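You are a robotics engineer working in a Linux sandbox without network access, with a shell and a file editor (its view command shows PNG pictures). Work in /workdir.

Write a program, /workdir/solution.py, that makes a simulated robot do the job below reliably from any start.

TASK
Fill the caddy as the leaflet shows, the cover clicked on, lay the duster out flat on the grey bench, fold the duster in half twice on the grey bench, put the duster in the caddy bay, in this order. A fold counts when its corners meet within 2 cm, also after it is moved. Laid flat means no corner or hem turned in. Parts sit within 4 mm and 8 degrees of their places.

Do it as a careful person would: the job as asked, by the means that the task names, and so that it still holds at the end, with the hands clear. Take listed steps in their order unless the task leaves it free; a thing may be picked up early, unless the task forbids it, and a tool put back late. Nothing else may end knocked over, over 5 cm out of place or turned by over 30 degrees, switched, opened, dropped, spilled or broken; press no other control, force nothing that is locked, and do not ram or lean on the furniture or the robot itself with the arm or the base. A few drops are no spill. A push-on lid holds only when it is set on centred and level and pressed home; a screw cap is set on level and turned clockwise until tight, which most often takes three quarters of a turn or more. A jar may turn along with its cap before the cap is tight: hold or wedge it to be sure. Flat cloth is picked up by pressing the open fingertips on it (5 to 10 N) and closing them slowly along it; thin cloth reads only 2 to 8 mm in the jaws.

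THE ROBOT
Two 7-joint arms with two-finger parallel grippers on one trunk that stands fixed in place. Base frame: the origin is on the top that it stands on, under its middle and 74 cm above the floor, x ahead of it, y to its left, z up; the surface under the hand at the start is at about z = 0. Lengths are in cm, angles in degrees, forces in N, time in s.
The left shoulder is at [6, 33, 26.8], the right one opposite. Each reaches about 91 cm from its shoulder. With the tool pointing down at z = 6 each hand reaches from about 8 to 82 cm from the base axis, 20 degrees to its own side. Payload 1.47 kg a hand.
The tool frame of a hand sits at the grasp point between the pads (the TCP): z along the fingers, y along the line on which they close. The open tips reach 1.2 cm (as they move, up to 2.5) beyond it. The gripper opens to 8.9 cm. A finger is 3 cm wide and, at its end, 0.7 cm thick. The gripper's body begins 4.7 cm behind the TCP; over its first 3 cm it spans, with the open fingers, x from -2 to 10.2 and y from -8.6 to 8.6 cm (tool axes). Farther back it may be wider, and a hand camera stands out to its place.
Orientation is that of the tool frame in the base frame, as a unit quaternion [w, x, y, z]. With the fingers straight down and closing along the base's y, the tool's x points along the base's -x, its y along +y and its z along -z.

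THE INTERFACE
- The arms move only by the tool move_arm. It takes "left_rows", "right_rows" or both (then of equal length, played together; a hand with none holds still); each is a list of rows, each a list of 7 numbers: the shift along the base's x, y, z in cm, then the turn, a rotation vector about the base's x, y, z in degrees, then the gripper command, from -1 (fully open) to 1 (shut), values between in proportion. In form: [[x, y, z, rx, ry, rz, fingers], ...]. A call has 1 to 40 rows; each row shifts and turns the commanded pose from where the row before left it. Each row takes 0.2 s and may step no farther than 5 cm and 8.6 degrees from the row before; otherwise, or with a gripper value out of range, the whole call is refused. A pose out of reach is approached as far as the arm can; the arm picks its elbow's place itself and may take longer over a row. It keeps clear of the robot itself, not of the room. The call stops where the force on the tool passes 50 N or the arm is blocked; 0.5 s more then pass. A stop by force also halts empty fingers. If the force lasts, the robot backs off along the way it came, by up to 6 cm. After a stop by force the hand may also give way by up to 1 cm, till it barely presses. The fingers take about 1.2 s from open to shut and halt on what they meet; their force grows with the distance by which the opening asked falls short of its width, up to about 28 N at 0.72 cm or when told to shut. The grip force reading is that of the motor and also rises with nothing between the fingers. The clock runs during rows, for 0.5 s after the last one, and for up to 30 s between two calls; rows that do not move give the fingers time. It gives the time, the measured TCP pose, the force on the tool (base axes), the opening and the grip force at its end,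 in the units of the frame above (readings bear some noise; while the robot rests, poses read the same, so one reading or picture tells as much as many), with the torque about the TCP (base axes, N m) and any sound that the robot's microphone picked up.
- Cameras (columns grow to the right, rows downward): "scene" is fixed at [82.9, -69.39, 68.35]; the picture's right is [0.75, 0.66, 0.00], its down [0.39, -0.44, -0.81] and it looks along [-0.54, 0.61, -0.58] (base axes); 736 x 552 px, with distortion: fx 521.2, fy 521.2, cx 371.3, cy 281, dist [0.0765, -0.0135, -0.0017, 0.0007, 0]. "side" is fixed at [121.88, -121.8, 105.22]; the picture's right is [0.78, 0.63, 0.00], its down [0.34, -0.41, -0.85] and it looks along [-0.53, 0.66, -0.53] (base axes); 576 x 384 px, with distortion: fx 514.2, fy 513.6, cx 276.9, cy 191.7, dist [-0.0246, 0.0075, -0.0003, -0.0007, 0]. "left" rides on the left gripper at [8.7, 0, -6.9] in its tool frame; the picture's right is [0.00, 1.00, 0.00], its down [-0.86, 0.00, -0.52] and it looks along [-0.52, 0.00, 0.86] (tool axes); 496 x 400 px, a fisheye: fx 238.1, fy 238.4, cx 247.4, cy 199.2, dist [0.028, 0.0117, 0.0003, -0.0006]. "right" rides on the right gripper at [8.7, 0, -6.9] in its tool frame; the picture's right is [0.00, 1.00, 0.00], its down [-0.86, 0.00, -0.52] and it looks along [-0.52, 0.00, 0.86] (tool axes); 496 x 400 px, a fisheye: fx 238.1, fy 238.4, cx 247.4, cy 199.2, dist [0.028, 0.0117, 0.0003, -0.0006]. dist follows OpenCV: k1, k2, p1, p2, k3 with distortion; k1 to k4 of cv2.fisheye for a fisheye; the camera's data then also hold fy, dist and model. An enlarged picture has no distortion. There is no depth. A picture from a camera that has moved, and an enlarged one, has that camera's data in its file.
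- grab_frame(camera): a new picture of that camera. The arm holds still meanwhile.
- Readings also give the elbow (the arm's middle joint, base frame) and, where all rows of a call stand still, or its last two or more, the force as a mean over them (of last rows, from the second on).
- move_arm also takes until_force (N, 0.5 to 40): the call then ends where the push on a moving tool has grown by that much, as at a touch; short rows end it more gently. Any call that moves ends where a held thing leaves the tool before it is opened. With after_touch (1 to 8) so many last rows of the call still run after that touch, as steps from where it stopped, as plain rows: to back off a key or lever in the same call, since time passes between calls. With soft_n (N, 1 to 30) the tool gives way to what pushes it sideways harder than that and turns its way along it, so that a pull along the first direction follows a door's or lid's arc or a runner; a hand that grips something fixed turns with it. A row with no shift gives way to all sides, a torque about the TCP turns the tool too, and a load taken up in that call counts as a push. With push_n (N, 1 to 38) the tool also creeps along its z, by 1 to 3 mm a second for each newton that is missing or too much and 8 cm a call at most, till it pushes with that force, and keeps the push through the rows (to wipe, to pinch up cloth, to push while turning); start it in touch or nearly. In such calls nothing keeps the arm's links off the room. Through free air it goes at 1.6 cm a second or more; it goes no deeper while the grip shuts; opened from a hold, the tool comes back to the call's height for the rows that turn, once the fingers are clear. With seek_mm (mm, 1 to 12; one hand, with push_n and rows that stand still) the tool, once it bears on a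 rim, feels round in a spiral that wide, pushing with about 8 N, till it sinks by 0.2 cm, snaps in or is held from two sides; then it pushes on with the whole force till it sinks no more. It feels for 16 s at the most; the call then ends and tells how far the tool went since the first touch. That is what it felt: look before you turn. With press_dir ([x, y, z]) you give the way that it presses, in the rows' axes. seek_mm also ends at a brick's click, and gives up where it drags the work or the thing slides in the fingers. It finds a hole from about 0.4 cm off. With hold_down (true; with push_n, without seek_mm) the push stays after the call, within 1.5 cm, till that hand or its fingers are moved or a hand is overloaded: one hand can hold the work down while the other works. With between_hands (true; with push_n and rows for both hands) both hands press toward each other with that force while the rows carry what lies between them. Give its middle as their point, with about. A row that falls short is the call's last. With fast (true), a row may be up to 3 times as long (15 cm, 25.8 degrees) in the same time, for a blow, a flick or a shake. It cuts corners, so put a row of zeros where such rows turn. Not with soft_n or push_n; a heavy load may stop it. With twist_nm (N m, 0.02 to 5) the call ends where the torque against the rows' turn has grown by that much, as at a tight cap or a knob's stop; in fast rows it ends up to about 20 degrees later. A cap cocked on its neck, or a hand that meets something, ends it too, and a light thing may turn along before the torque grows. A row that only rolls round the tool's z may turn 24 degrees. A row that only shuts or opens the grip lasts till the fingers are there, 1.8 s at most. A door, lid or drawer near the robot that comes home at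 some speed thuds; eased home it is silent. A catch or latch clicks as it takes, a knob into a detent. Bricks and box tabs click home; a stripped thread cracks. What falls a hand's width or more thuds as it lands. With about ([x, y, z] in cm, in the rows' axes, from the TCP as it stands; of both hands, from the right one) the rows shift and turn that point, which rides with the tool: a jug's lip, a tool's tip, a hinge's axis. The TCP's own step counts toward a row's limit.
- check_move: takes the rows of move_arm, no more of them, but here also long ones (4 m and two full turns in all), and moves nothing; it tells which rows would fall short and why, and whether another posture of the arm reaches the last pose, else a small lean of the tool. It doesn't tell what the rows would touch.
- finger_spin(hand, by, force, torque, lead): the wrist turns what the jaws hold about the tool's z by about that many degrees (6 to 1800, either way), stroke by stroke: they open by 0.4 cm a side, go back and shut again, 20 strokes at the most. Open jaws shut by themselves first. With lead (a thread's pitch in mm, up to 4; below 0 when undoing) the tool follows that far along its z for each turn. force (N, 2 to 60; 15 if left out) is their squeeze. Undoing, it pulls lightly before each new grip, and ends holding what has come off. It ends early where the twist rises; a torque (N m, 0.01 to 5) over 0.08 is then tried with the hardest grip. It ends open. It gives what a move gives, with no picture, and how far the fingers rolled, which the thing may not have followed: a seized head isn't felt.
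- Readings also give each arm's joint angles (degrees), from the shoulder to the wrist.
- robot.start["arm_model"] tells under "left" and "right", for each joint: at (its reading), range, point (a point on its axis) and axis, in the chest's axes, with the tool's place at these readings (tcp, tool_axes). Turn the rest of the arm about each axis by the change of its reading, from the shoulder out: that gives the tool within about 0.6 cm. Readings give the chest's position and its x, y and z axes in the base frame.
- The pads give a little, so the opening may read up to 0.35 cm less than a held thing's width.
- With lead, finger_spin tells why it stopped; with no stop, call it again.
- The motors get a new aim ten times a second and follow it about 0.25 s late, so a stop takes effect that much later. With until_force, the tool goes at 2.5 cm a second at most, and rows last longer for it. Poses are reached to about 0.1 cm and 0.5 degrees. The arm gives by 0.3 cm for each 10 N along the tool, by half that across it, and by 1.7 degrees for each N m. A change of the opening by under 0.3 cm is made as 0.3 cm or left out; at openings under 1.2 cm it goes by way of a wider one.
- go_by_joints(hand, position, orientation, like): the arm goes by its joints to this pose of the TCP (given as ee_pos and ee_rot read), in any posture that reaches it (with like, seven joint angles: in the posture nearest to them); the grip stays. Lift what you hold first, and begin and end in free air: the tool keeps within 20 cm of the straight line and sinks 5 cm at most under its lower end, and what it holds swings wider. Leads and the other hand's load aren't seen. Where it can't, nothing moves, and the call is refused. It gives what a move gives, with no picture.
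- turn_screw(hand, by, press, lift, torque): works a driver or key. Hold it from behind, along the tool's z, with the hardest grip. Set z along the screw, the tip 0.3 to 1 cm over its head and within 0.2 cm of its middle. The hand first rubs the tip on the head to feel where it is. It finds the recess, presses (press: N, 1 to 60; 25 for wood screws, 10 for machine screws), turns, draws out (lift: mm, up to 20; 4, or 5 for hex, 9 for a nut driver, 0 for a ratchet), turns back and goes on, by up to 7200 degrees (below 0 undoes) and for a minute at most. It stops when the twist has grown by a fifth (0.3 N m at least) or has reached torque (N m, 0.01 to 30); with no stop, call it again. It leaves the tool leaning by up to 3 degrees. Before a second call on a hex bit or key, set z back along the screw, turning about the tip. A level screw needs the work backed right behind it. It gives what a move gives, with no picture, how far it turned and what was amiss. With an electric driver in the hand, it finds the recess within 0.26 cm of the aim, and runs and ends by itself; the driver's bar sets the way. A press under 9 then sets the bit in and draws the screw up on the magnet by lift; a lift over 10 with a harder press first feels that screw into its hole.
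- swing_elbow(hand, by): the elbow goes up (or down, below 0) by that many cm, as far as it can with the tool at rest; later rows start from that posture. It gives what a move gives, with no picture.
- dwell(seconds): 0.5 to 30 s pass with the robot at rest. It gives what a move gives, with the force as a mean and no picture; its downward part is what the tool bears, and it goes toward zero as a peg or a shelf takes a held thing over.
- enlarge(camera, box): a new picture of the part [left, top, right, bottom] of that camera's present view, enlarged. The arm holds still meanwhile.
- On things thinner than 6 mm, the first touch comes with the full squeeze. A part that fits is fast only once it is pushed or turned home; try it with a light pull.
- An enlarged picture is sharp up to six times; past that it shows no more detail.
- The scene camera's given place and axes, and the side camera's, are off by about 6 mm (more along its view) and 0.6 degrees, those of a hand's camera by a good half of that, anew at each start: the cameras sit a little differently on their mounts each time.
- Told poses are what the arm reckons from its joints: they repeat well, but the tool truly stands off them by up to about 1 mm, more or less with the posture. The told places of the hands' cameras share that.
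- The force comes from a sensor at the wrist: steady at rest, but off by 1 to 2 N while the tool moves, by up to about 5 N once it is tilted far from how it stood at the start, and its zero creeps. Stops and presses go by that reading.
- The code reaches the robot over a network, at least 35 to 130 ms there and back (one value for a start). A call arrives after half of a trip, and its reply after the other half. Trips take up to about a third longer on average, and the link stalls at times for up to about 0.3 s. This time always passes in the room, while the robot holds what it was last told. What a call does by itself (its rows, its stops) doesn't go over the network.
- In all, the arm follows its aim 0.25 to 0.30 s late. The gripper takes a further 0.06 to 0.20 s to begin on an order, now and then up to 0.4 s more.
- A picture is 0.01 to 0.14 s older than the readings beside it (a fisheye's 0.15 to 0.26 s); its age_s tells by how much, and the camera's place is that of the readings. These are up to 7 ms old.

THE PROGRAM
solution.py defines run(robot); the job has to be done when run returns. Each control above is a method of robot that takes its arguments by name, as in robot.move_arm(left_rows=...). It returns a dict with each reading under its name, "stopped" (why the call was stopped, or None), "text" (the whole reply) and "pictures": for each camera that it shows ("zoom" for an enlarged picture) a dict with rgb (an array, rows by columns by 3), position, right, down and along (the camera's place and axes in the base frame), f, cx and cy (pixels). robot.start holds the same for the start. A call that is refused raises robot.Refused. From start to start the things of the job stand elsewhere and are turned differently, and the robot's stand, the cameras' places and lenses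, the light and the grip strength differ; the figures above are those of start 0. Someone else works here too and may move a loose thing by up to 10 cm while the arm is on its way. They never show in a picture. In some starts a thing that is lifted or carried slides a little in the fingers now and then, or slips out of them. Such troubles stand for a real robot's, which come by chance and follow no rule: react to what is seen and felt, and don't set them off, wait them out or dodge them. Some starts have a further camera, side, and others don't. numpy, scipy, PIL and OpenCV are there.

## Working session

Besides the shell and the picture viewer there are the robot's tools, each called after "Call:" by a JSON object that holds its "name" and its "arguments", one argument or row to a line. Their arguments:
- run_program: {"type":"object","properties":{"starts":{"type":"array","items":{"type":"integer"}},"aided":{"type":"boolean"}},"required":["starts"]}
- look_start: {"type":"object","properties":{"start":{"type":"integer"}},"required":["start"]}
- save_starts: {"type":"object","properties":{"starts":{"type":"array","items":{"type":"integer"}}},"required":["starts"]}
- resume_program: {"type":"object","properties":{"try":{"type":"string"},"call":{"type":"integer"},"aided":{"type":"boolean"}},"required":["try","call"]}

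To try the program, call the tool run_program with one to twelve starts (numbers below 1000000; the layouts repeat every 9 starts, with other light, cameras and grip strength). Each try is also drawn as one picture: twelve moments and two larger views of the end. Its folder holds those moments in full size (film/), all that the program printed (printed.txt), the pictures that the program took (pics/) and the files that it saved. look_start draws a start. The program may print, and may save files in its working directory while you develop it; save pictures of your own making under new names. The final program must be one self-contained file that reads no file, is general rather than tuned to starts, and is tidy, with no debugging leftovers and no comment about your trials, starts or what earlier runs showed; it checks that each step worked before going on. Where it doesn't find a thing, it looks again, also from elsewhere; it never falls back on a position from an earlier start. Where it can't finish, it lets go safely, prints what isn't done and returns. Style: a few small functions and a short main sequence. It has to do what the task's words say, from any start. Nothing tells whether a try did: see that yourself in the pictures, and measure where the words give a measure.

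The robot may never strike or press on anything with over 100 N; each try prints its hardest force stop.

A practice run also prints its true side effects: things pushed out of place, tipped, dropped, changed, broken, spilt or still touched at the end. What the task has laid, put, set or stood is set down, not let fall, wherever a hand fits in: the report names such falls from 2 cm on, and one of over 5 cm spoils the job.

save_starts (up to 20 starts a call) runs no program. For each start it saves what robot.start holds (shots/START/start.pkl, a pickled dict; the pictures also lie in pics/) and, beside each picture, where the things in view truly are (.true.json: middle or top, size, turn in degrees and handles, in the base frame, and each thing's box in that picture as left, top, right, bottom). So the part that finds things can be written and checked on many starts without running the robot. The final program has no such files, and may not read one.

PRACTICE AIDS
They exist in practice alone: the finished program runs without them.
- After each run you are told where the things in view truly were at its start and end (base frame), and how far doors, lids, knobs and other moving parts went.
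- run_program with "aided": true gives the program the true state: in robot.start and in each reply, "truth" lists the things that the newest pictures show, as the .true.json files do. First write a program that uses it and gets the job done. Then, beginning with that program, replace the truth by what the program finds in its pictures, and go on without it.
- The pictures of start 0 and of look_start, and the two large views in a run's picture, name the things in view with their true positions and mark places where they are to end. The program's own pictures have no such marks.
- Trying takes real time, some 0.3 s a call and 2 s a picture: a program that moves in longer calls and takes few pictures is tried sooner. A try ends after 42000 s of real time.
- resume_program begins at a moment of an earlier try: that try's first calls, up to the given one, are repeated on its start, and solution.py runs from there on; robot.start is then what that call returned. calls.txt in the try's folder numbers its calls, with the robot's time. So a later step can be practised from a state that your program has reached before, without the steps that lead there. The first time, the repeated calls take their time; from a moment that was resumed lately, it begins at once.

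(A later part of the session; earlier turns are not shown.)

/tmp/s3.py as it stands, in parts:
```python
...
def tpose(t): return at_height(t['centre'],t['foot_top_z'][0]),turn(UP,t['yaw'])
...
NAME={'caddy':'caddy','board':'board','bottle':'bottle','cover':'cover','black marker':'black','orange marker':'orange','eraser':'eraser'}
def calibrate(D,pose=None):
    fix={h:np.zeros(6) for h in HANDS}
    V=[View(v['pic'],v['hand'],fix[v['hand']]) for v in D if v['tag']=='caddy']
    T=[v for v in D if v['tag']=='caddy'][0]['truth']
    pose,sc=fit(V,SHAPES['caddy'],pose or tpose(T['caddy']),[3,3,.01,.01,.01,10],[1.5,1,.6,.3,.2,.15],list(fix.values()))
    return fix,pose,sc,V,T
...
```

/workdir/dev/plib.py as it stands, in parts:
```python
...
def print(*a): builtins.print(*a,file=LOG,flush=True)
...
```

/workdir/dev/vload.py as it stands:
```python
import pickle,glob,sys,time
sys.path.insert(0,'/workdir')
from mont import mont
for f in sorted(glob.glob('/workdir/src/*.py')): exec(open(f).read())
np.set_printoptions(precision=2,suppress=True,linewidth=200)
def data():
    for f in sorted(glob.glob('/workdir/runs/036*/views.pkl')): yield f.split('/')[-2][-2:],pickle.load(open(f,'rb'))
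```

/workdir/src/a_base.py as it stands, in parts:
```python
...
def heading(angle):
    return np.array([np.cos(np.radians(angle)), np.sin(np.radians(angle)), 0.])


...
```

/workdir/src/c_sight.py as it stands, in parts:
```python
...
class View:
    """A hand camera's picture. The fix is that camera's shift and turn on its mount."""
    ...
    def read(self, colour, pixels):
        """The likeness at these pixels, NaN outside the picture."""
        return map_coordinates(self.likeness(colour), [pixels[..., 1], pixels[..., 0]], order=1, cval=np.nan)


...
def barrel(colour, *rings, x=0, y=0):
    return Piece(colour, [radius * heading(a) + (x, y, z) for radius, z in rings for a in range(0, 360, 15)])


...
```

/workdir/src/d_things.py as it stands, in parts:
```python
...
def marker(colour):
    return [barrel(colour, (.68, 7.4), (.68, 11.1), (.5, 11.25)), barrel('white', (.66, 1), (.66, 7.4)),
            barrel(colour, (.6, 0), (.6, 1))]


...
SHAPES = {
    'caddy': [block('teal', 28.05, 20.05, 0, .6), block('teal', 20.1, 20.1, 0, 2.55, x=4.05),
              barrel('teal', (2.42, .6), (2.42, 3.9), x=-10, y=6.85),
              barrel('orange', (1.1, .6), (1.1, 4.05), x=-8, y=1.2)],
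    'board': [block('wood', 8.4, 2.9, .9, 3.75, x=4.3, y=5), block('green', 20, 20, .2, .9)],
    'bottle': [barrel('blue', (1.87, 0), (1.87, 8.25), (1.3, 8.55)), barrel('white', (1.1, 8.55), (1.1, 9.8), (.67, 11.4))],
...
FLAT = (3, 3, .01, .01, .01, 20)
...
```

```bash
cd /workdir && cat /tmp/s3.py /tmp/s5.py; cat dev/lib0.py; cat dev/e17.py
```

```text
exec(open('/workdir/dev/vload.py').read())
def tpose(t): return at_height(t['centre'],t['foot_top_z'][0]),turn(UP,t['yaw'])
def draw(v,pieces,pose,span=.2,s=2):
    im=cv2.resize(np.clip(v.rgb[...,::-1]*1.3,0,255).astype(np.uint8),None,fx=s,fy=s,interpolation=cv2.INTER_CUBIC)
    P,N,o,c=edges(v,pieces,pose,span)
    for (x,y),k in zip(v.project(P),c): cv2.circle(im,(int(((x+.5)*s-.5)*16),int(((y+.5)*s-.5)*16)),24,(0,255*k,255*(1-k)),-1,cv2.LINE_AA,4)
    return im
NAME={'caddy':'caddy','board':'board','bottle':'bottle','cover':'cover','black marker':'black','orange marker':'orange','eraser':'eraser'}
def calibrate(D,pose=None):
    fix={h:np.zeros(6) for h in HANDS}
    V=[View(v['pic'],v['hand'],fix[v['hand']]) for v in D if v['tag']=='caddy']
    T=[v for v in D if v['tag']=='caddy'][0]['truth']
    pose,sc=fit(V,SHAPES['caddy'],pose or tpose(T['caddy']),[3,3,.01,.01,.01,10],[1.5,1,.6,.3,.2,.15],list(fix.values()))
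    return fix,pose,sc,V,T
if __name__=='__main__':
  for s,D in data():
    t0=time.time(); fix,pose,sc,V,T=calibrate(D); t1=time.time()
    print(s,'caddy',pose[0]-tpose(T['caddy'])[0],'%.2f'%(bearing(pose[1][:,0])-T['caddy']['yaw']),'%.2f %.1fs'%(sc,t1-t0),*fix.values())
    B=[View(v['pic'],v['hand'],fix[v['hand']]) for v in D if v['tag']=='board']; out=[]
    for n,k in NAME.items():
        if n=='caddy': continue
        po,sc=fit(B,SHAPES[n],tpose(T[k]),[2,2,2,.01,.01,10],[1,.5,.25,.15]); out.append(f"{k[:3]} {po[0]-tpose(T[k])[0]} {sc:.2f}")
    print('    ',*out)
    if s=='26': mont([draw(V[0],SHAPES['caddy'],pose),draw(V[4],SHAPES['caddy'],pose)]+[np.max([draw(b,SHAPES[n],tpose(T[k])) for n,k in NAME.items() if n!='caddy'],0) for b in B],cols=2,w=900)
__name__='x'
exec(open('/tmp/s3.py').read())
HT={'bottle':11.4,'cover':3.4,'black marker':11.2,'orange marker':11.2,'eraser':3.2,'caddy':4,'board':3.8}
def err(n,pose,t):
    if pose is None: return 'NONE'
    e=pose[0]+pose[1][:,2]*HT[n]/2-t['centre']; tilt=np.degrees(np.arccos(np.clip(pose[1][2,2],-1,1)))
    y=(bearing(pose[1][:,0])-t['yaw']+90)%180-90 if n in('caddy','board','eraser') else 0
    return f"{n[:3]} {e} t{tilt:.0f}/{t['tilt']}"+(f" y{y:.1f}" if y else '')+(' <<<<' if np.linalg.norm(e)>.6 or abs(tilt-t['tilt'])>12 else '')
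if True:
  for s,D in data():
    t0=time.time(); zero={h:np.zeros(6) for h in HANDS}
    H=[View(v['pic'],v['hand'],zero[v['hand']]) for v in D if v['tag'] in('high',)]; T=D[4]['truth']
    out=[]
    for n in ('caddy','board'):
        po,sc=find(H,n,(35,0),65); out.append(err(n,po,T[n])+' %.2f'%sc)
        if n=='caddy': cp=po
    print(s,*out,'%.1fs'%(time.time()-t0))
    fix,pose,sc,V,T=calibrate(D,cp); print('   calib',err('caddy',pose,T['caddy']),'%.2f'%sc)
    B=[View(v['pic'],v['hand'],fix[v['hand']]) for v in D if v['tag']=='board']; out=[]; t0=time.time()
    for n,k in NAME.items():
        if n=='caddy': continue
        po,sc=find(B,n,T['board']['centre'],17); out.append(err(n,po,T[k])+' %.2f |'%sc)
    print('   ',*out,'%.1fs'%(time.time()-t0)); out=[]
    for n,k in NAME.items():
        F=[v for v in D if v['tag']=='fallen_'+k]
        if len(F)==2 and n!='cover':
            t=F[1]['truth'][k]; po,sc=find([View(v['pic'],v['hand'],fix[v['hand']]) for v in F],n,t['centre'],17); out.append(err(n,po,t)+' %.2f |'%sc)
    print('    F',*out)
import numpy as np, time, cv2
from scipy.spatial.transform import Rotation as Rot
np.set_printoptions(precision=2,suppress=True)
def rot(q): return Rot.from_quat([q[1],q[2],q[3],q[0]])
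DOWN=rot([0,0,1,0])
def Z(a,tilt=0,roll=0): return Rot.from_euler('z',a,degrees=True)*DOWN*Rot.from_euler('y',tilt,degrees=True)*Rot.from_euler('x',roll,degrees=True)
def cmd(w): return float(np.clip(1-2*w/8.9,-1,1))
class Rig:
    def __init__(s,robot):
        s.r=robot; s.now=robot.start; s.t0=time.time()
        s.g={h:(1.0 if s.now[h+'_grip_width']<1.2 else cmd(s.now[h+'_grip_width'])) for h in('left','right')}
    def p(s,h): return np.array(s.now[h+'_ee_pos'])
    def R(s,h): return rot(s.now[h+'_ee_rot'])
    def log(s,hs,tag=''):
        n=s.now
        print(f"[{tag} t={n['t']:.0f} real={time.time()-s.t0:.0f}]",*[f"{h[0]} {s.p(h)} F{n[h+'_force']} w{n[h+'_grip_width']} g{n[h+'_gripper_force']}" for h in hs],(n['stopped'] or '')[:70],*[l[:200] for l in n['text'].split('\n') if not l.startswith(('t:','left_','right_','chest','hardest','stops so','stopped','left joints','right joints'))])
    def move(s,step=4,turn=8,n=None,tag='',opts={},**tg):
        # tg: hand=[(p,R,g),...] or (p,R,g)
        tg={h:(v if isinstance(v,list) else [v]) for h,v in tg.items()}
        cur={h:(s.p(h),s.R(h),s.g[h]) for h in tg}; rows={h:[] for h in tg}
        for k in range(max(len(v) for v in tg.values())):
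            seg={}
            for h,v in tg.items():
                w=tuple(v[min(k,len(v)-1)])+(None,None); p0,R0,g0=cur[h]
                p=p0 if w[0] is None else np.array(w[0],float); R=R0 if w[1] is None else w[1]; g=g0 if w[2] is None else w[2]
                seg[h]=(p-p0,(R*R0.inv()).as_rotvec(degrees=True),g0,g); cur[h]=(p,R,g)
            m=n or int(max([1]+[max(np.ceil(np.linalg.norm(d)/step),np.ceil(np.linalg.norm(r)/turn)) for d,r,_,_ in seg.values()]))
            for h,(d,r,g0,g) in seg.items():
                rows[h]+=[[*map(float,d/m),*map(float,r/m),float(g0+(g-g0)*(i+1)/m)] for i in range(m)]
        N=len(next(iter(rows.values())))
        for i in range(0,N,40):
            s.now=s.r.move_arm(**{h+'_rows':v[i:i+40] for h,v in rows.items()},**opts)
            if s.now['stopped']: break
        for h in tg: s.g[h]=cur[h][2]
        s.log(tg,tag)
    def cloth(s):
        for t in s.now.get('truth',[]):
            if t['name']=='duster':
                print('   cloth',t['own_corners'],t['lies_open'],t['top_z']); return np.array(t['own_corners'])
    def pic(s,cam,box=None):
        z=s.r.enlarge(camera=cam,box=box) if box else s.r.grab_frame(camera=cam)
        if 'truth' in z: s.now['truth']=z['truth']
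        return list(z['pictures'].values())[0]
    def pinch(s,h,xy,R,w=3,z0=5,push=6):
        s.move(**{h:[((*xy,max(z0,s.p(h)[2])),R,cmd(w)),((*xy,z0),)]},tag='above')
        s.move(**{h:((*xy,1.5),)},step=.4,opts=dict(until_force=4),tag='touch')
        s.move(**{h:(None,None,1.0)},n=10,opts=dict(push_n=push),tag='close')
    def zoom(s,p,half=45,cam='scene'):
        if not hasattr(s,'cams'): s.cams={}
        if cam not in s.cams: s.cams[cam]=s.r.start['pictures'].get(cam) or s.pic(cam)
        c=s.cams[cam]; d=np.array(p)-c['position']; z=d@c['along']
        u=c['cx']+c['f']*(d@c['right'])/z; v=c['cy']+c['f']*(d@c['down'])/z
        return s.pic(cam,[int(u-half*1.33),int(v-half),int(u+half*1.33),int(v+half)])
def unit(v): v=np.array(v,float); return v/np.linalg.norm(v)
def ang(v): return float(np.degrees(np.arctan2(v[1],v[0])))
def tipz(w,tilt=0):
    e=1.2+np.sqrt(5.5**2-(w/2-.9)**2)-4.2
    t=np.radians(abs(tilt)); return e*np.cos(t)+1.5*np.sin(t)
def pinch2(r,tg,w=4.5,push=7,h0=1.0,hi=10):
    # tg: hand -> (tcp xy,R,tilt)
    r.move(**{h:[((*r.p(h)[:2],max(hi,r.p(h)[2])),),((*v[0],hi),v[1],cmd(w)),((*v[0],tipz(w,v[2])+h0),)] for h,v in tg.items()},tag='above')
    ws=[w]*5+list(np.arange(w-1,1.3,-1))+[0,0,0]
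    r.now=r.r.move_arm(**{h+'_rows':[[0,0,0,0,0,0,cmd(x)] for x in ws] for h in tg},push_n=push)
    for h in tg: r.g[h]=1.0
    r.log(tg,'pinch')
def letgo(r,hs,w=4.5,up=8):
    r.move(**{h:(None,None,cmd(w)) for h in hs},n=2,tag='open')
    r.move(**{h:(r.p(h)+[0,0,up],) for h in hs},step=2,tag='up')
def lay(r,yc,x0,x1,Rl,Rr,z=34):
    d=12
    r.move(left=[(r.p('left')+[0,0,10],),((x0,yc+d-1,z),Rl)],right=[(r.p('right')+[0,0,10],),((x0,yc-d+1,z),Rr)],step=2.5,tag='lift')
    r.move(left=((x0,yc+17,z),),right=((x0,yc-17,z),),step=.5,opts=dict(until_force=2),tag='stretch')
    r.pic('scene',[200,50,560,330]);r.cloth()
    d=(r.p('left')[1]-r.p('right')[1])/2-.3
    s=np.sign(x1-x0)
    path=[(x0+s*1,30),(x0+s*5,26),(x1-s*3,5.5),(x1,3.4)]
    r.move(left=[((x,yc+d,z),) for x,z in path],right=[((x,yc-d,z),) for x,z in path],step=2,tag='lay')
    r.cloth()
    letgo(r,('left','right'))
    r.pic('scene',[250,150,560,400]);return r.cloth()
def jaws(r,hs,ws,w0,keep,push,tag):
    # run openings ws; keep: hand -> unit vector toward the finger that stays put
    rows={}
    for h in hs:
        k=np.array(keep[h],float); last=w0; rows[h]=[]
        for x in ws:
            d=k*(last-x)/2; rows[h].append([float(d[0]),float(d[1]),0,0,0,0,cmd(x)]); last=x
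        r.g[h]=cmd(ws[-1])
    r.now=r.r.move_arm(**{h+'_rows':v for h,v in rows.items()},**({'push_n':push} if push else {}))
    r.log(hs,tag)
def pinch3(r,tg,keep,w=3.3,push=7,h0=.8,hi=10):
    r.move(**{h:[((*r.p(h)[:2],max(hi,r.p(h)[2])),),((*v[0],hi),v[1],cmd(w)),((*v[0],tipz(w,v[2])+h0),)] for h,v in tg.items()},tag='above')
    jaws(r,tg,[w]*5+list(np.linspace(w,1.3,int(np.ceil((w-1.3)/.5))+1)[1:])+[0,0,0,0],w,keep,push,'pinch')
def rep(c):
    print('   d',[round(float(np.linalg.norm(c[i]-c[j])),1) for i,j in ((0,1),(1,2),(2,3),(3,0),(0,2),(1,3))])
def quiet(r):
    import io,contextlib
    r.now=r.r.dwell(seconds=.5)
    return r.cloth()
def fold1(r,c,zrel=4.3,w=4.5,a=.5,over=0):
    e=unit(c[3,:2]-c[2,:2]); n=np.array([-e[1],e[0]])
    R=Z(ang(-n)); keep={'left':-e,'right':e}; side=a+w/2
    pinch3(r,{'left':(c[3,:2]-side*e,R,0),'right':(c[2,:2]+side*e,R,0)},keep,w=w,push=9)
    A={h:r.p(h)[:2] for h in keep}
    m=(c[0,:2]+c[1,:2])/2+n*over; e2=unit(c[0,:2]-c[1,:2])
    B={'left':m+e2*12.0,'right':m-e2*12.0}
    S={'left':c[3,:2]-2.9*e,'right':c[2,:2]+2.9*e}
    P=lambda h,f,z:((*(S[h]+(B[h]-S[h])*f),z),)
    r.move(**{h:[P(h,.03,6),P(h,.2,10),P(h,.5,13),P(h,.8,10),P(h,.97,6),P(h,1,zrel)] for h in A},step=1.5)
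    r.zoom((12,-5,3),50);r.cloth()
    r.move(**{h:(None,None,cmd(3)) for h in A},n=1)
    r.move(**{h:(r.p(h)+[0,0,10],) for h in A},step=2)
    r.zoom((14,0,3),70);c=r.cloth();rep(c); return c

def fold(r,c,i,j,k,l,t0=0,t1=50,short=3,zrel=4.5,w=4.5,a=.5,ins=0,half=10.7):
    # carries corners i (left hand), j (right hand) onto k, l ; camera trails
    e=unit(c[i,:2]-c[j,:2]); n=np.array([-e[1],e[0]])
    if n@(c[k,:2]-c[i,:2])<0: n=-n
    yaw=ang(n); keep={'left':-e,'right':e}; side=a+w/2
    def pose(tip,z,t):
        R=Z(yaw,t); return (np.r_[tip,z]-R.apply([0,0,2.45]),R)
    tg={}
    for h,q in (('left',c[i,:2]-side*e),('right',c[j,:2]+side*e)):
        p,R=pose(q+ins*n,0,t0); tg[h]=(p[:2],R,t0)
    pinch3(r,tg,keep,w=w,push=9)
    S={h:(r.p(h)+r.R(h).apply([0,0,2.45]))[:2] for h in keep}
    m=(c[k,:2]+c[l,:2])/2-n*short; e2=unit(c[k,:2]-c[l,:2])
    B={'left':m+e2*half,'right':m-e2*half}
    P=lambda h,f,z,u:pose(S[h]+(B[h]-S[h])*f,z,t0+(t1-t0)*u)
    r.move(**{h:[P(h,.03,3.5,.1),P(h,.2,8,.4),P(h,.5,11,.8),P(h,.8,8,1),P(h,1,zrel,1)] for h in S},step=1.5)
    r.zoom((*B['right'],3),50);r.cloth()
    r.move(**{h:(None,None,cmd(3)) for h in S},n=1)
    r.move(**{h:(r.p(h)+[*(n*4),8],) for h in S},step=2)
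    r.move(**{h:(r.p(h)+[0,0,5],Z(yaw)) for h in S})
    r.zoom((*m,1),70);c=r.cloth();print('  err',c[i]-c[k],c[j]-c[l]); return c
def wipe(r,tg,push=3,hi=8,z=3.9):
    # tg: hand -> (xy0, xy1, R)
    r.move(**{h:[((*r.p(h)[:2],max(hi,r.p(h)[2])),),((*v[0],hi),v[2],1.0),((*v[0],z),)] for h,v in tg.items()},tag='above')
    n=12
    r.now=r.r.move_arm(**{h+'_rows':[[0,0,0,0,0,0,1]]*5+[[*map(float,(v[1]-v[0])/n),0,0,0,0,1]]*n for h,v in tg.items()},push_n=push)
    r.log(tg,'wipe')
    r.move(**{h:(r.p(h)+[0,0,6],) for h in tg},step=2)
def fold2(r,h,p,q,t0=-15,t1=50,short=4.3,zrel=3.5,w=5,push=10):
    n=unit(q-p); yaw=ang(n); q=q-n*short
    def pose(tip,z,t):
        R=Z(yaw,t); return (np.r_[tip,z]-R.apply([0,0,2.45]),R)
    pp,R=pose(p,0,t0)
    pinch3(r,{h:(pp[:2],R,t0)},{h:(0,0)},w=w,push=push,h0=1.3)
    P=lambda f,z,u:pose(p+(q-p)*f,z,t0+(t1-t0)*u)
    r.move(**{h:[P(.03,3.5,.1),P(.2,8,.4),P(.5,11,.8),P(.8,8,1),P(1,zrel,1)]},step=1.5)
    r.zoom((*q,3),50);r.cloth()
    r.move(**{h:(None,None,cmd(3))},n=1)
    r.move(**{h:[(r.p(h)+[*(n*4),8],),(r.p(h)+[*(n*4),13],Z(yaw))]},step=2)
    r.zoom((*q,1),50);c=r.cloth();rep(c); return c
def lean(n,t): return Rot.from_rotvec(np.radians(t)*np.array([-n[1],n[0],0]))
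def hanglay(r,hs,end,n,roll=30,top=19,run=20,zend=1.0,wopen=3):
    # end: hand -> tip xy at the end; n: direction of travel
    R0={h:r.R(h) for h in hs}
    def pose(h,back,z,u):
        R=lean(n,roll*u)*R0[h]; return (np.r_[end[h]-n*back,z]-R.apply([0,0,2.45]),R)
    mid=np.mean([r.p(h) for h in hs],0); em=np.mean([end[h] for h in hs],0)
    r.move(**{h:[(r.p(h)+[0,0,4],),pose(h,run,top-2.5,0)] for h in hs},step=2,tag='hang')
    r.zoom((*(em-n*run),9),70);r.cloth()
    r.move(**{h:[pose(h,run-2,11.5,0),pose(h,3,zend+2,1),pose(h,0,zend,1)] for h in hs},step=1.5,tag='lay')
    r.zoom((*(em-n*7),2),70);r.cloth()
    r.move(**{h:(None,None,cmd(wopen)) for h in hs},n=1)
    r.move(**{h:[(r.p(h)+[*(n*3),6],),(r.p(h)+[*(n*3),15],R0[h])] for h in hs},step=2)
    r.zoom((*(em-n*7),1),70);c=r.cloth();rep(c); return c
def gojoint(r,h,p,R):
    a=Arm(r.r.start['arm_model'][h],np.array([0,0,26.8]))
    q,m=a.upright(np.array([p],float),R.as_matrix()[None])
    r.now=r.r.go_by_joints(hand=h,position=[float(x) for x in p],orientation=[float(x) for x in np.roll(R.as_quat(),1)],like=[float(x) for x in q[0]])
    print('  gj',h,q[0].round(),m.round(2),r.now[h+'_joint angles'],round(r.now['t']))
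def hanglay(r,hs,end,n,roll=30,path=((24,15.5),(12,11.5),(3,3.5),(0,1)),wopen=3,cam='scene'):
    # end: hand -> tip xy at the end; n: direction of travel
    R0={h:r.R(h) for h in hs}
    def pose(h,back,z):
        R=lean(n,roll*np.clip(1-back/path[0][0],0,1))*R0[h]; return (np.r_[end[h]-n*back,z]-R.apply([0,0,2.45]),R)
    em=np.mean([end[h] for h in hs],0)
    r.move(**{h:[(r.p(h)+[0,0,4],),pose(h,path[0][0],path[0][1]+1)] for h in hs},step=2,tag='hang')
    r.zoom((*(em-n*path[0][0]),9),70,cam);r.cloth()
    r.move(**{h:[pose(h,*w) for w in path] for h in hs},step=1.5,tag='lay')
    r.zoom((*(em-n*7),2),70,cam);r.cloth()
    r.move(**{h:(None,None,cmd(wopen)) for h in hs},n=1)
    r.move(**{h:[(r.p(h)+[*(n*3),6],),(r.p(h)+[*(n*3),15],R0[h])] for h in hs},step=2)
    r.zoom((*(em-n*7),1),70,cam);c=r.cloth();rep(c); return c
def tipx(w): return 1.2+np.sqrt(5.5**2-(w/2-.9)**2)-4.2
def lowpose(xy,z,R,w):
    # pose with the lower fingertip's outer corner at xy,z
    s=-np.sign(R.as_matrix()[2,1]); return (np.r_[xy,z]-R.apply([0,s*(w/2+.7),tipx(w)]),R,cmd(w))
def hanglay(r,hs,end,n,roll=50,path=((22,15.5,.3),(11,11.5,1),(3,3.8,1),(0,1.3,1)),wopen=2.6,cam='scene',R0=None,lift=4):
    R0=R0 or {h:r.R(h) for h in hs}
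    def pose(h,back,z,u):
        R=lean(n,roll*u)*R0[h]; return (np.r_[end[h]-n*back,z]-R.apply([0,0,2.45]),R)
    em=np.mean([end[h] for h in hs],0)
    r.move(**{h:[(r.p(h)+[0,0,lift],),pose(h,path[0][0],path[0][1]+1,path[0][2])] for h in hs},step=2,turn=5,tag='hang')
    r.zoom((*(em-n*path[0][0]),9),60,cam);r.cloth()
    r.move(**{h:[pose(h,*w) for w in path] for h in hs},step=1.5,turn=5,tag='lay')
    r.zoom((*(em-n*7),2),50,cam);r.cloth()
    up=np.r_[-n*np.cos(np.radians(roll)),np.sin(np.radians(roll))]
    r.move(**{h:(r.p(h)+up*(wopen-.6)/2,None,cmd(wopen)) for h in hs},n=3)
    r.move(**{h:[(r.p(h)+[*(n*3.5),.5],),(r.p(h)+[*(n*5),8],)] for h in hs},step=1.5)
    r.zoom((*(em-n*7),1),50,cam);c=r.cloth();rep(c); return c
def rel(c):
    m=c.mean(0); h=max(np.linalg.norm(a[:2]-b[:2]) for a in c for b in c); d=max(np.linalg.norm(a-b) for a in c for b in c)
    print('   rel',(c-[*m[:2],0]).round(1).tolist(),'maxh %.1f max3 %.1f'%(h,d))
def widepinch(r,h,m,R,w=8.8,push=10,h0=2):
    r.move(**{h:[((*m,12),R,cmd(w)),((*m,tipx(w)+h0),)]})
    jaws(r,[h],[w]*6+list(np.linspace(w,1.5,15)[1:])+[0,0,0],w,{h:(0,0)},push,'pinch')
def run(robot):
    r=Rig(robot)
    c=quiet(r); n=np.array([1.,0]); w=4.5; T=-15
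    R0={'left':Z(-90,T),'right':Z(90,T)}; Y={'left':9.0,'right':-.2}; x0=18.4+.5+w/2
    def pose(h,x,z,roll):
        R=lean(n,roll)*R0[h]; return (np.r_[x,Y[h],z]-R.apply([0,0,2.45]),R)
    r.move(**{h:[(*pose(h,x0,10,0),cmd(w)),pose(h,x0,2.2,0)] for h in Y},tag='above')
    jaws(r,Y,[w]*7+list(np.linspace(w,1.3,8)[1:])+[0,0,0,0],w,{h:n for h in Y},10,'pinch')
    r.zoom((24,4,2),50);r.cloth()
    r.move(**{h:[pose(h,24,3.5,3),pose(h,27,7,15),pose(h,34,9.5,35)] for h in Y},step=1.5,turn=5)
    r.zoom((32,4,4),55);r.cloth()
    r.move(**{h:[pose(h,41,7,45),pose(h,44.3,3,45)] for h in Y},step=1.5,turn=5)
    r.zoom((40,4,2),50);r.cloth()
    r.move(**{h:(r.p(h)+[-.8,0,.8],None,cmd(3.2)) for h in Y},n=3)
    r.move(**{h:[(r.p(h)+[4,0,3],),pose(h,50,14,20)] for h in Y},step=1.5)
    r.zoom((41,4,2),45);rel(r.cloth())
```

View /workdir/start0/pics/000_scene.png

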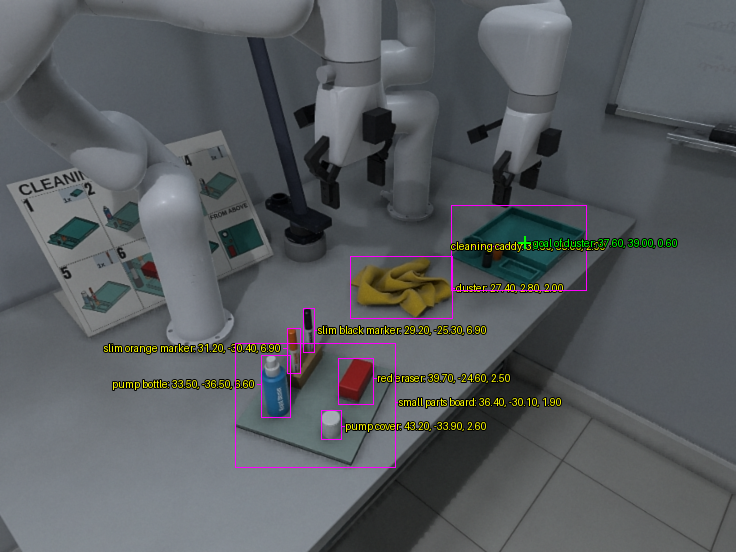

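```bash
cd /workdir && cp /tmp/s3.py dev/s3.py && cp /tmp/s5.py dev/s5.py && sed -i 's#/tmp/s3.py#/workdir/dev/s3.py#' dev/s5.py && python - <<'E'
import re
s=open('src/d_things.py').read()
s=s.replace("""    return [barrel(colour, (.68, 7.4), (.68, 11.1), (.5, 11.25)), barrel('white', (.66, 1), (.66, 7.4)),
            barrel(colour, (.6, 0), (.6, 1))]""","""    \"\"\"The cap, and as much of the barrel as shows above a socket.\"\"\"
    return [barrel(colour, (.68, 7.4), (.68, 11.1), (.5, 11.25)), barrel('white', (.66, 3.4), (.66, 7.4))]""")
open('src/d_things.py','w').write(s)
E
python dev/s5.py; cat > /tmp/s6.py <<'E'
__name__='x'
exec(open('/workdir/dev/s3.py').read())
INV={v:k for k,v in NAME.items()}
rng=np.random.default_rng(0)
for s,D in data():
    fix,pose,sc,V,T=calibrate(D); out={}
    for v in D:
        a,_,k=v['tag'].partition('_')
        if a in('hover','pre','at'):
            t=v['truth'][k]; n=INV[k]; p0,R0=tpose(t); view=View(v['pic'],v['hand'],fix[v['hand']])
            po,sc=fit([view],SHAPES[n],(p0+.3*heading(rng.uniform(0,360)),R0),FLAT,[1,.6,.3,.2])
            f=max(fit([view],SHAPES[n],(p0+5*heading(a),R0),FLAT,[1,.6,.3,.2])[1] for a in (0,90,180,270))
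            out.setdefault(k,[]).append('%s %.2f %.2f/%.2f'%(a[0],np.linalg.norm(po[0]-p0),sc,f))
    print(s,*[k[:3]+' '+' '.join(v)+' |' for k,v in out.items()],sep='\n   ')
E
python /tmp/s6.py
```

```text
18 cad [0.38 0.15 0.  ] t0/0 y-0.0 0.51 boa [ 0.03 -0.   -0.  ] t0/0 y-0.5 0.56 0.8s
   calib cad [ 0.06  0.02 -0.  ] t0/0 y-0.0 0.79
    boa [0.08 0.06 0.  ] t0/0 y-0.3 0.66 | bot [0.09 0.02 0.11] t0/0 0.74 | cov [0.1  0.01 0.02] t0/0 0.97 | bla [ 0.17  0.05 -0.11] t0/0 0.71 | ora [0.14 0.01 0.06] t0/0 0.75 | era [0.06 0.07 0.06] t0/0 y-0.2 0.66 | 2.2s
    F bot [-0.01  0.05 -0.08] t0/0 0.78 | ora [-0.   -0.   -0.07] t76/76 0.85 | era [ 0.15 -0.   -0.05] t90/90 y-0.4 0.68 |
19 cad [ 0.16  0.39 -0.  ] t0/0 y0.5 0.61 boa [-0.05  0.25 -0.  ] t0/0 y-0.3 0.52 0.7s
   calib cad [ 0.01  0.06 -0.01] t0/0 y-0.0 0.80
    boa [-0.02  0.1   0.  ] t0/0 y-0.4 0.69 | bot [-0.07  0.07  0.14] t0/0 0.75 | cov [-0.04  0.11  0.01] t0/0 0.98 | bla [0.07 0.01 0.09] t0/0 0.79 | ora [0.01 0.06 0.08] t0/0 0.84 | era [-0.08  0.03  0.06] t0/0 y-0.4 0.68 | 1.9s
    F bot [ 0.07  0.11 -0.08] t90/90 0.71 | ora [-0.1   0.02  0.08] t90/90 0.86 | era [ 0.09 -0.08  0.05] t90/90 y1.5 0.69 |
20 cad [0.03 0.4  0.  ] t0/0 y0.8 0.49 boa [-0.06  0.36  0.  ] t0/0 y0.2 0.38 0.6s
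   calib cad [-0.08  0.04  0.  ] t0/0 y0.1 0.77
    boa [-0.    0.04 -0.  ] t0/0 y-0.2 0.73 | bot [-0.01  0.07  0.02] t0/0 0.75 | cov [ 0.06  0.01 -0.11] t0/0 0.96 | bla [-0.    0.07 -0.17] t0/0 0.78 | ora [-0.    0.14 -0.09] t0/0 0.69 | era [ 0.02  0.09 -0.14] t0/0 y-0.2 0.71 | 2.2s
    F bla [-8.27 13.57  4.09] t90/90 <<<< 0.43 | ora [-0.12 -0.03 -0.04] t90/90 0.77 | era [ 0.01  0.12 -0.17] t0/0 y-0.0 0.81 |
21 cad [ 0.07 -0.13 -0.  ] t0/0 y-0.0 0.68 boa [-0.25  0.1   0.  ] t0/0 y-0.4 0.42 0.7s
   calib cad [-0.04 -0.02 -0.  ] t0/0 y-0.3 0.78
    boa [ 0.07  0.05 -0.  ] t0/0 y0.0 0.67 | bot [-0.02  0.06  0.01] t0/0 0.75 | cov [-0.    0.04 -0.12] t0/0 0.95 | bla [ 0.08 -0.03 -0.08] t0/0 0.82 | ora [ 0.06 -0.03 -0.03] t0/0 0.82 | era [-0.05  0.03 -0.02] t0/0 y0.0 0.70 | 2.0s
    F bla [-0.01  0.03 -0.06] t90/90 0.82 | ora [ 0.05 -0.01 -0.01] t90/90 0.78 | era [ 0.07 -0.01  0.01] t90/90 y29.7 0.62 |
22 cad [ 0.54 -0.11 -0.  ] t0/0 y0.5 0.47 boa [0.32 0.04 0.  ] t0/0 y0.1 0.45 0.7s
   calib cad [ 0.06  0.06 -0.  ] t0/0 y-0.1 0.79
    boa [0.1  0.01 0.  ] t0/0 y0.2 0.71 | bot [ 0.08 -0.06  0.1 ] t0/0 0.69 | cov [ 0.11 -0.06  0.05] t0/0 0.97 | bla [ 0.07  0.05 -0.04] t0/0 0.70 | ora [ 0.14 -0.09  0.03] t0/0 0.80 | era [ 0.06 -0.05  0.06] t0/0 y0.3 0.65 | 2.2s
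    F bot [ 0.07 -0.09  0.06] t0/0 0.69 | bla [-1.09 -4.69 -3.18] t90/0 <<<< 0.37 | ora [-5.86 13.87 -6.04] t90/0 <<<< 0.74 | NONE 0.00 |
23 cad [0.32 0.06 0.  ] t0/0 y-0.2 0.50 boa [-0.52  0.08 -0.  ] t0/0 y0.1 0.49 0.8s
   calib cad [ 0.   -0.02  0.  ] t0/0 y0.1 0.81
    boa [-0.01 -0.02 -0.  ] t0/0 y0.1 0.76 | bot [-0.02 -0.06 -0.07] t0/0 0.72 | cov [ 0.1  -0.15 -0.11] t0/0 0.98 | bla [-0.06  0.07 -0.14] t0/0 0.75 | ora [-0.03 -0.04 -0.09] t0/0 0.82 | era [-0.   -0.03 -0.14] t0/0 y0.6 0.67 | 2.1s
    F bot [ 0.1  -0.05  0.07] t0/0 0.71 | bla [-1.62 15.47  6.81] t90/97 <<<< 0.42 | ora [-0.06  0.01 -0.02] t90/90 0.79 | era [ 0.02 -0.02 -0.03] t90/90 y0.3 0.70 |
24 cad [ 0.32  0.14 -0.  ] t0/0 y-0.4 0.47 boa [ 0.05 -0.12 -0.  ] t0/0 y-0.2 0.51 0.7s
   calib cad [-0.02  0.06  0.  ] t0/0 y0.1 0.81
    boa [ 0.06 -0.04 -0.  ] t0/0 y-0.3 0.72 | bot [ 0.03 -0.09 -0.06] t0/0 0.68 | cov [ 0.08 -0.1  -0.13] t0/0 0.97 | bla [ 0.07  0.03 -0.17] t0/0 0.65 | ora [ 0.08  0.01 -0.1 ] t0/0 0.78 | era [ 0.06  0.01 -0.18] t0/0 y-0.2 0.64 | 2.1s
    F bot [-0.02 -0.1  -0.05] t0/0 0.68 | bla [ 0.01 -0.03 -0.19] t90/90 0.75 | era [ 0.03 -0.02 -0.25] t11/10 y0.0 0.69 |
25 cad [ 0.06  0.09 -0.  ] t0/0 y0.4 0.65 boa [0.11 0.03 0.  ] t0/0 y-0.0 0.42 0.6s
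   calib cad [-0.03  0.03 -0.  ] t0/0 y-0.0 0.78
    boa [-0.1   0.15 -0.  ] t0/0 y-0.1 0.64 | bot [0.   0.09 0.  ] t0/0 0.77 | cov [-0.02  0.15 -0.04] t0/0 0.98 | bla [-0.02  0.08 -0.06] t0/0 0.76 | ora [-0.05  0.07 -0.  ] t0/0 0.80 | era [-0.02  0.15 -0.  ] t0/0 y-0.2 0.67 | 1.9s
    F bot [-0.03  0.04 -0.03] t0/0 0.82 | bla [-3.08  5.9   7.51] t90/90 <<<< 0.43 | ora [-0.19  0.07  0.23] t90/86 0.82 | era [-0.03  0.04  0.1 ] t90/90 y0.5 0.80 |
26 cad [ 0.08  0.3  -0.  ] t0/0 y0.6 0.44 boa [-0.37  0.17 -0.  ] t0/0 y-0.7 0.41 0.8s
   calib cad [-0.   -0.07 -0.  ] t0/0 y-0.1 0.83
    boa [0.02 0.04 0.  ] t0/0 y-0.3 0.77 | bot [-0.    0.04  0.1 ] t0/0 0.80 | cov [-0.03  0.01  0.03] t0/0 0.96 | bla [ 0.01  0.05 -0.06] t0/0 0.85 | ora [ 0.03 -0.02  0.  ] t0/0 0.81 | era [0.01 0.03 0.02] t0/0 y-0.5 0.74 | 2.3s
    F bot [-0.02 -0.04  0.05] t90/90 0.70 | bla [-0.05  0.03 -0.02] t90/90 0.73 | ora [-0.01 -0.06  0.04] t90/90 0.79 | era [-0.1  -0.19  0.04] t90/90 y0.2 0.66 |
18
   era h 0.02 0.78/0.21 p 0.08 0.76/0.22 a 0.08 0.80/0.21 |
   ora h 0.08 0.76/0.22 p 0.05 0.68/0.22 a 0.05 0.66/0.35 |
   cov h 0.05 1.00/0.21 p 0.07 0.75/0.33 a 1.34 0.36/0.53 |
   bla h 0.10 0.68/0.29 p 0.11 0.71/0.30 a 0.17 0.66/0.56 |
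19
   era h 0.10 0.79/0.23 p 0.05 0.78/0.25 a 0.09 0.76/0.22 |
   bot h 0.11 0.82/0.14 p 0.13 0.78/0.22 a 0.18 0.61/0.27 |
   ora h 0.10 0.71/0.30 p 0.16 0.76/0.19 a 0.15 0.90/0.38 |
   cov h 0.07 0.90/0.23 p 0.10 0.78/0.34 a 0.99 0.55/0.70 |
   bla h 0.16 0.69/0.21 p 0.18 0.74/0.20 a 0.23 0.80/0.48 |
20
   ora h 0.20 0.84/0.21 p 0.33 0.84/0.23 a 0.21 0.87/0.24 |
   bla h 0.13 0.72/0.16 p 0.15 0.69/0.17 a 0.09 0.81/0.36 |
21
   era h 0.04 0.77/0.20 p 0.10 0.82/0.20 a 0.06 0.84/0.19 |
   bot h 0.03 0.67/0.22 p 0.07 0.61/0.21 a 0.09 0.44/0.29 |
   ora h 0.02 0.78/0.23 p 0.02 0.74/0.19 a 0.03 0.84/0.30 |
   bla h 0.07 0.72/0.27 p 0.11 0.66/0.27 a 0.13 0.77/0.28 |
22
   era h 0.07 0.79/0.27 p 0.09 0.77/0.26 a 0.07 0.82/0.25 |
   ora h 0.12 0.65/0.34 p 0.13 0.64/0.26 a 0.14 0.62/0.36 |
   cov h 0.11 1.00/0.16 p 0.17 0.90/0.24 a 1.02 0.19/0.48 |
   bla h 0.13 0.61/0.22 p 0.11 0.58/0.29 a 0.09 0.62/0.31 |
23
   era h 0.08 0.82/0.27 p 0.13 0.80/0.27 a 0.16 0.85/0.23 |
   ora h 0.12 0.80/0.30 p 0.06 0.82/0.29 a 0.13 0.92/0.29 |
   cov h 0.09 1.00/0.20 p 0.20 0.94/0.24 a 0.28 0.23/0.49 |
   bla h 0.07 0.75/0.23 p 0.12 0.70/0.14 a 0.13 0.75/0.39 |
24
   era h 0.05 0.76/0.26 p 0.04 0.79/0.25 a 0.10 0.83/0.24 |
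   ora h 0.08 0.68/0.27 p 0.12 0.63/0.35 a 0.12 0.77/0.37 |
   cov h 0.08 0.90/0.22 p 0.07 0.61/0.36 a 1.08 0.49/0.56 |
   bla h 0.13 0.81/0.21 p 0.18 0.76/0.31 a 0.21 0.85/0.31 |
25
   era h 0.14 0.78/0.19 p 0.20 0.76/0.28 a 0.21 0.79/0.25 |
   ora h 0.24 0.75/0.28 p 0.29 0.69/0.34 a 0.30 0.71/0.42 |
   cov h 0.10 0.92/0.25 p 0.04 0.90/0.53 a 0.18 0.59/0.68 |
   bla h 0.10 0.71/0.33 p 0.21 0.69/0.29 a 0.20 0.73/0.55 |
26
   era h 0.04 0.80/0.26 p 0.07 0.80/0.25 a 0.03 0.81/0.23 |
   bot h 0.08 0.86/0.25 p 0.04 0.84/0.27 a 0.05 0.65/0.25 |
   ora h 0.06 0.73/0.24 p 0.13 0.72/0.15 a 0.10 0.85/0.35 |
   cov h 0.10 0.98/0.13 p 0.09 0.95/0.21 a 0.24 0.16/0.48 |
   bla h 0.12 0.73/0.24 p 0.05 0.71/0.15 a 0.07 0.79/0.38 |
```

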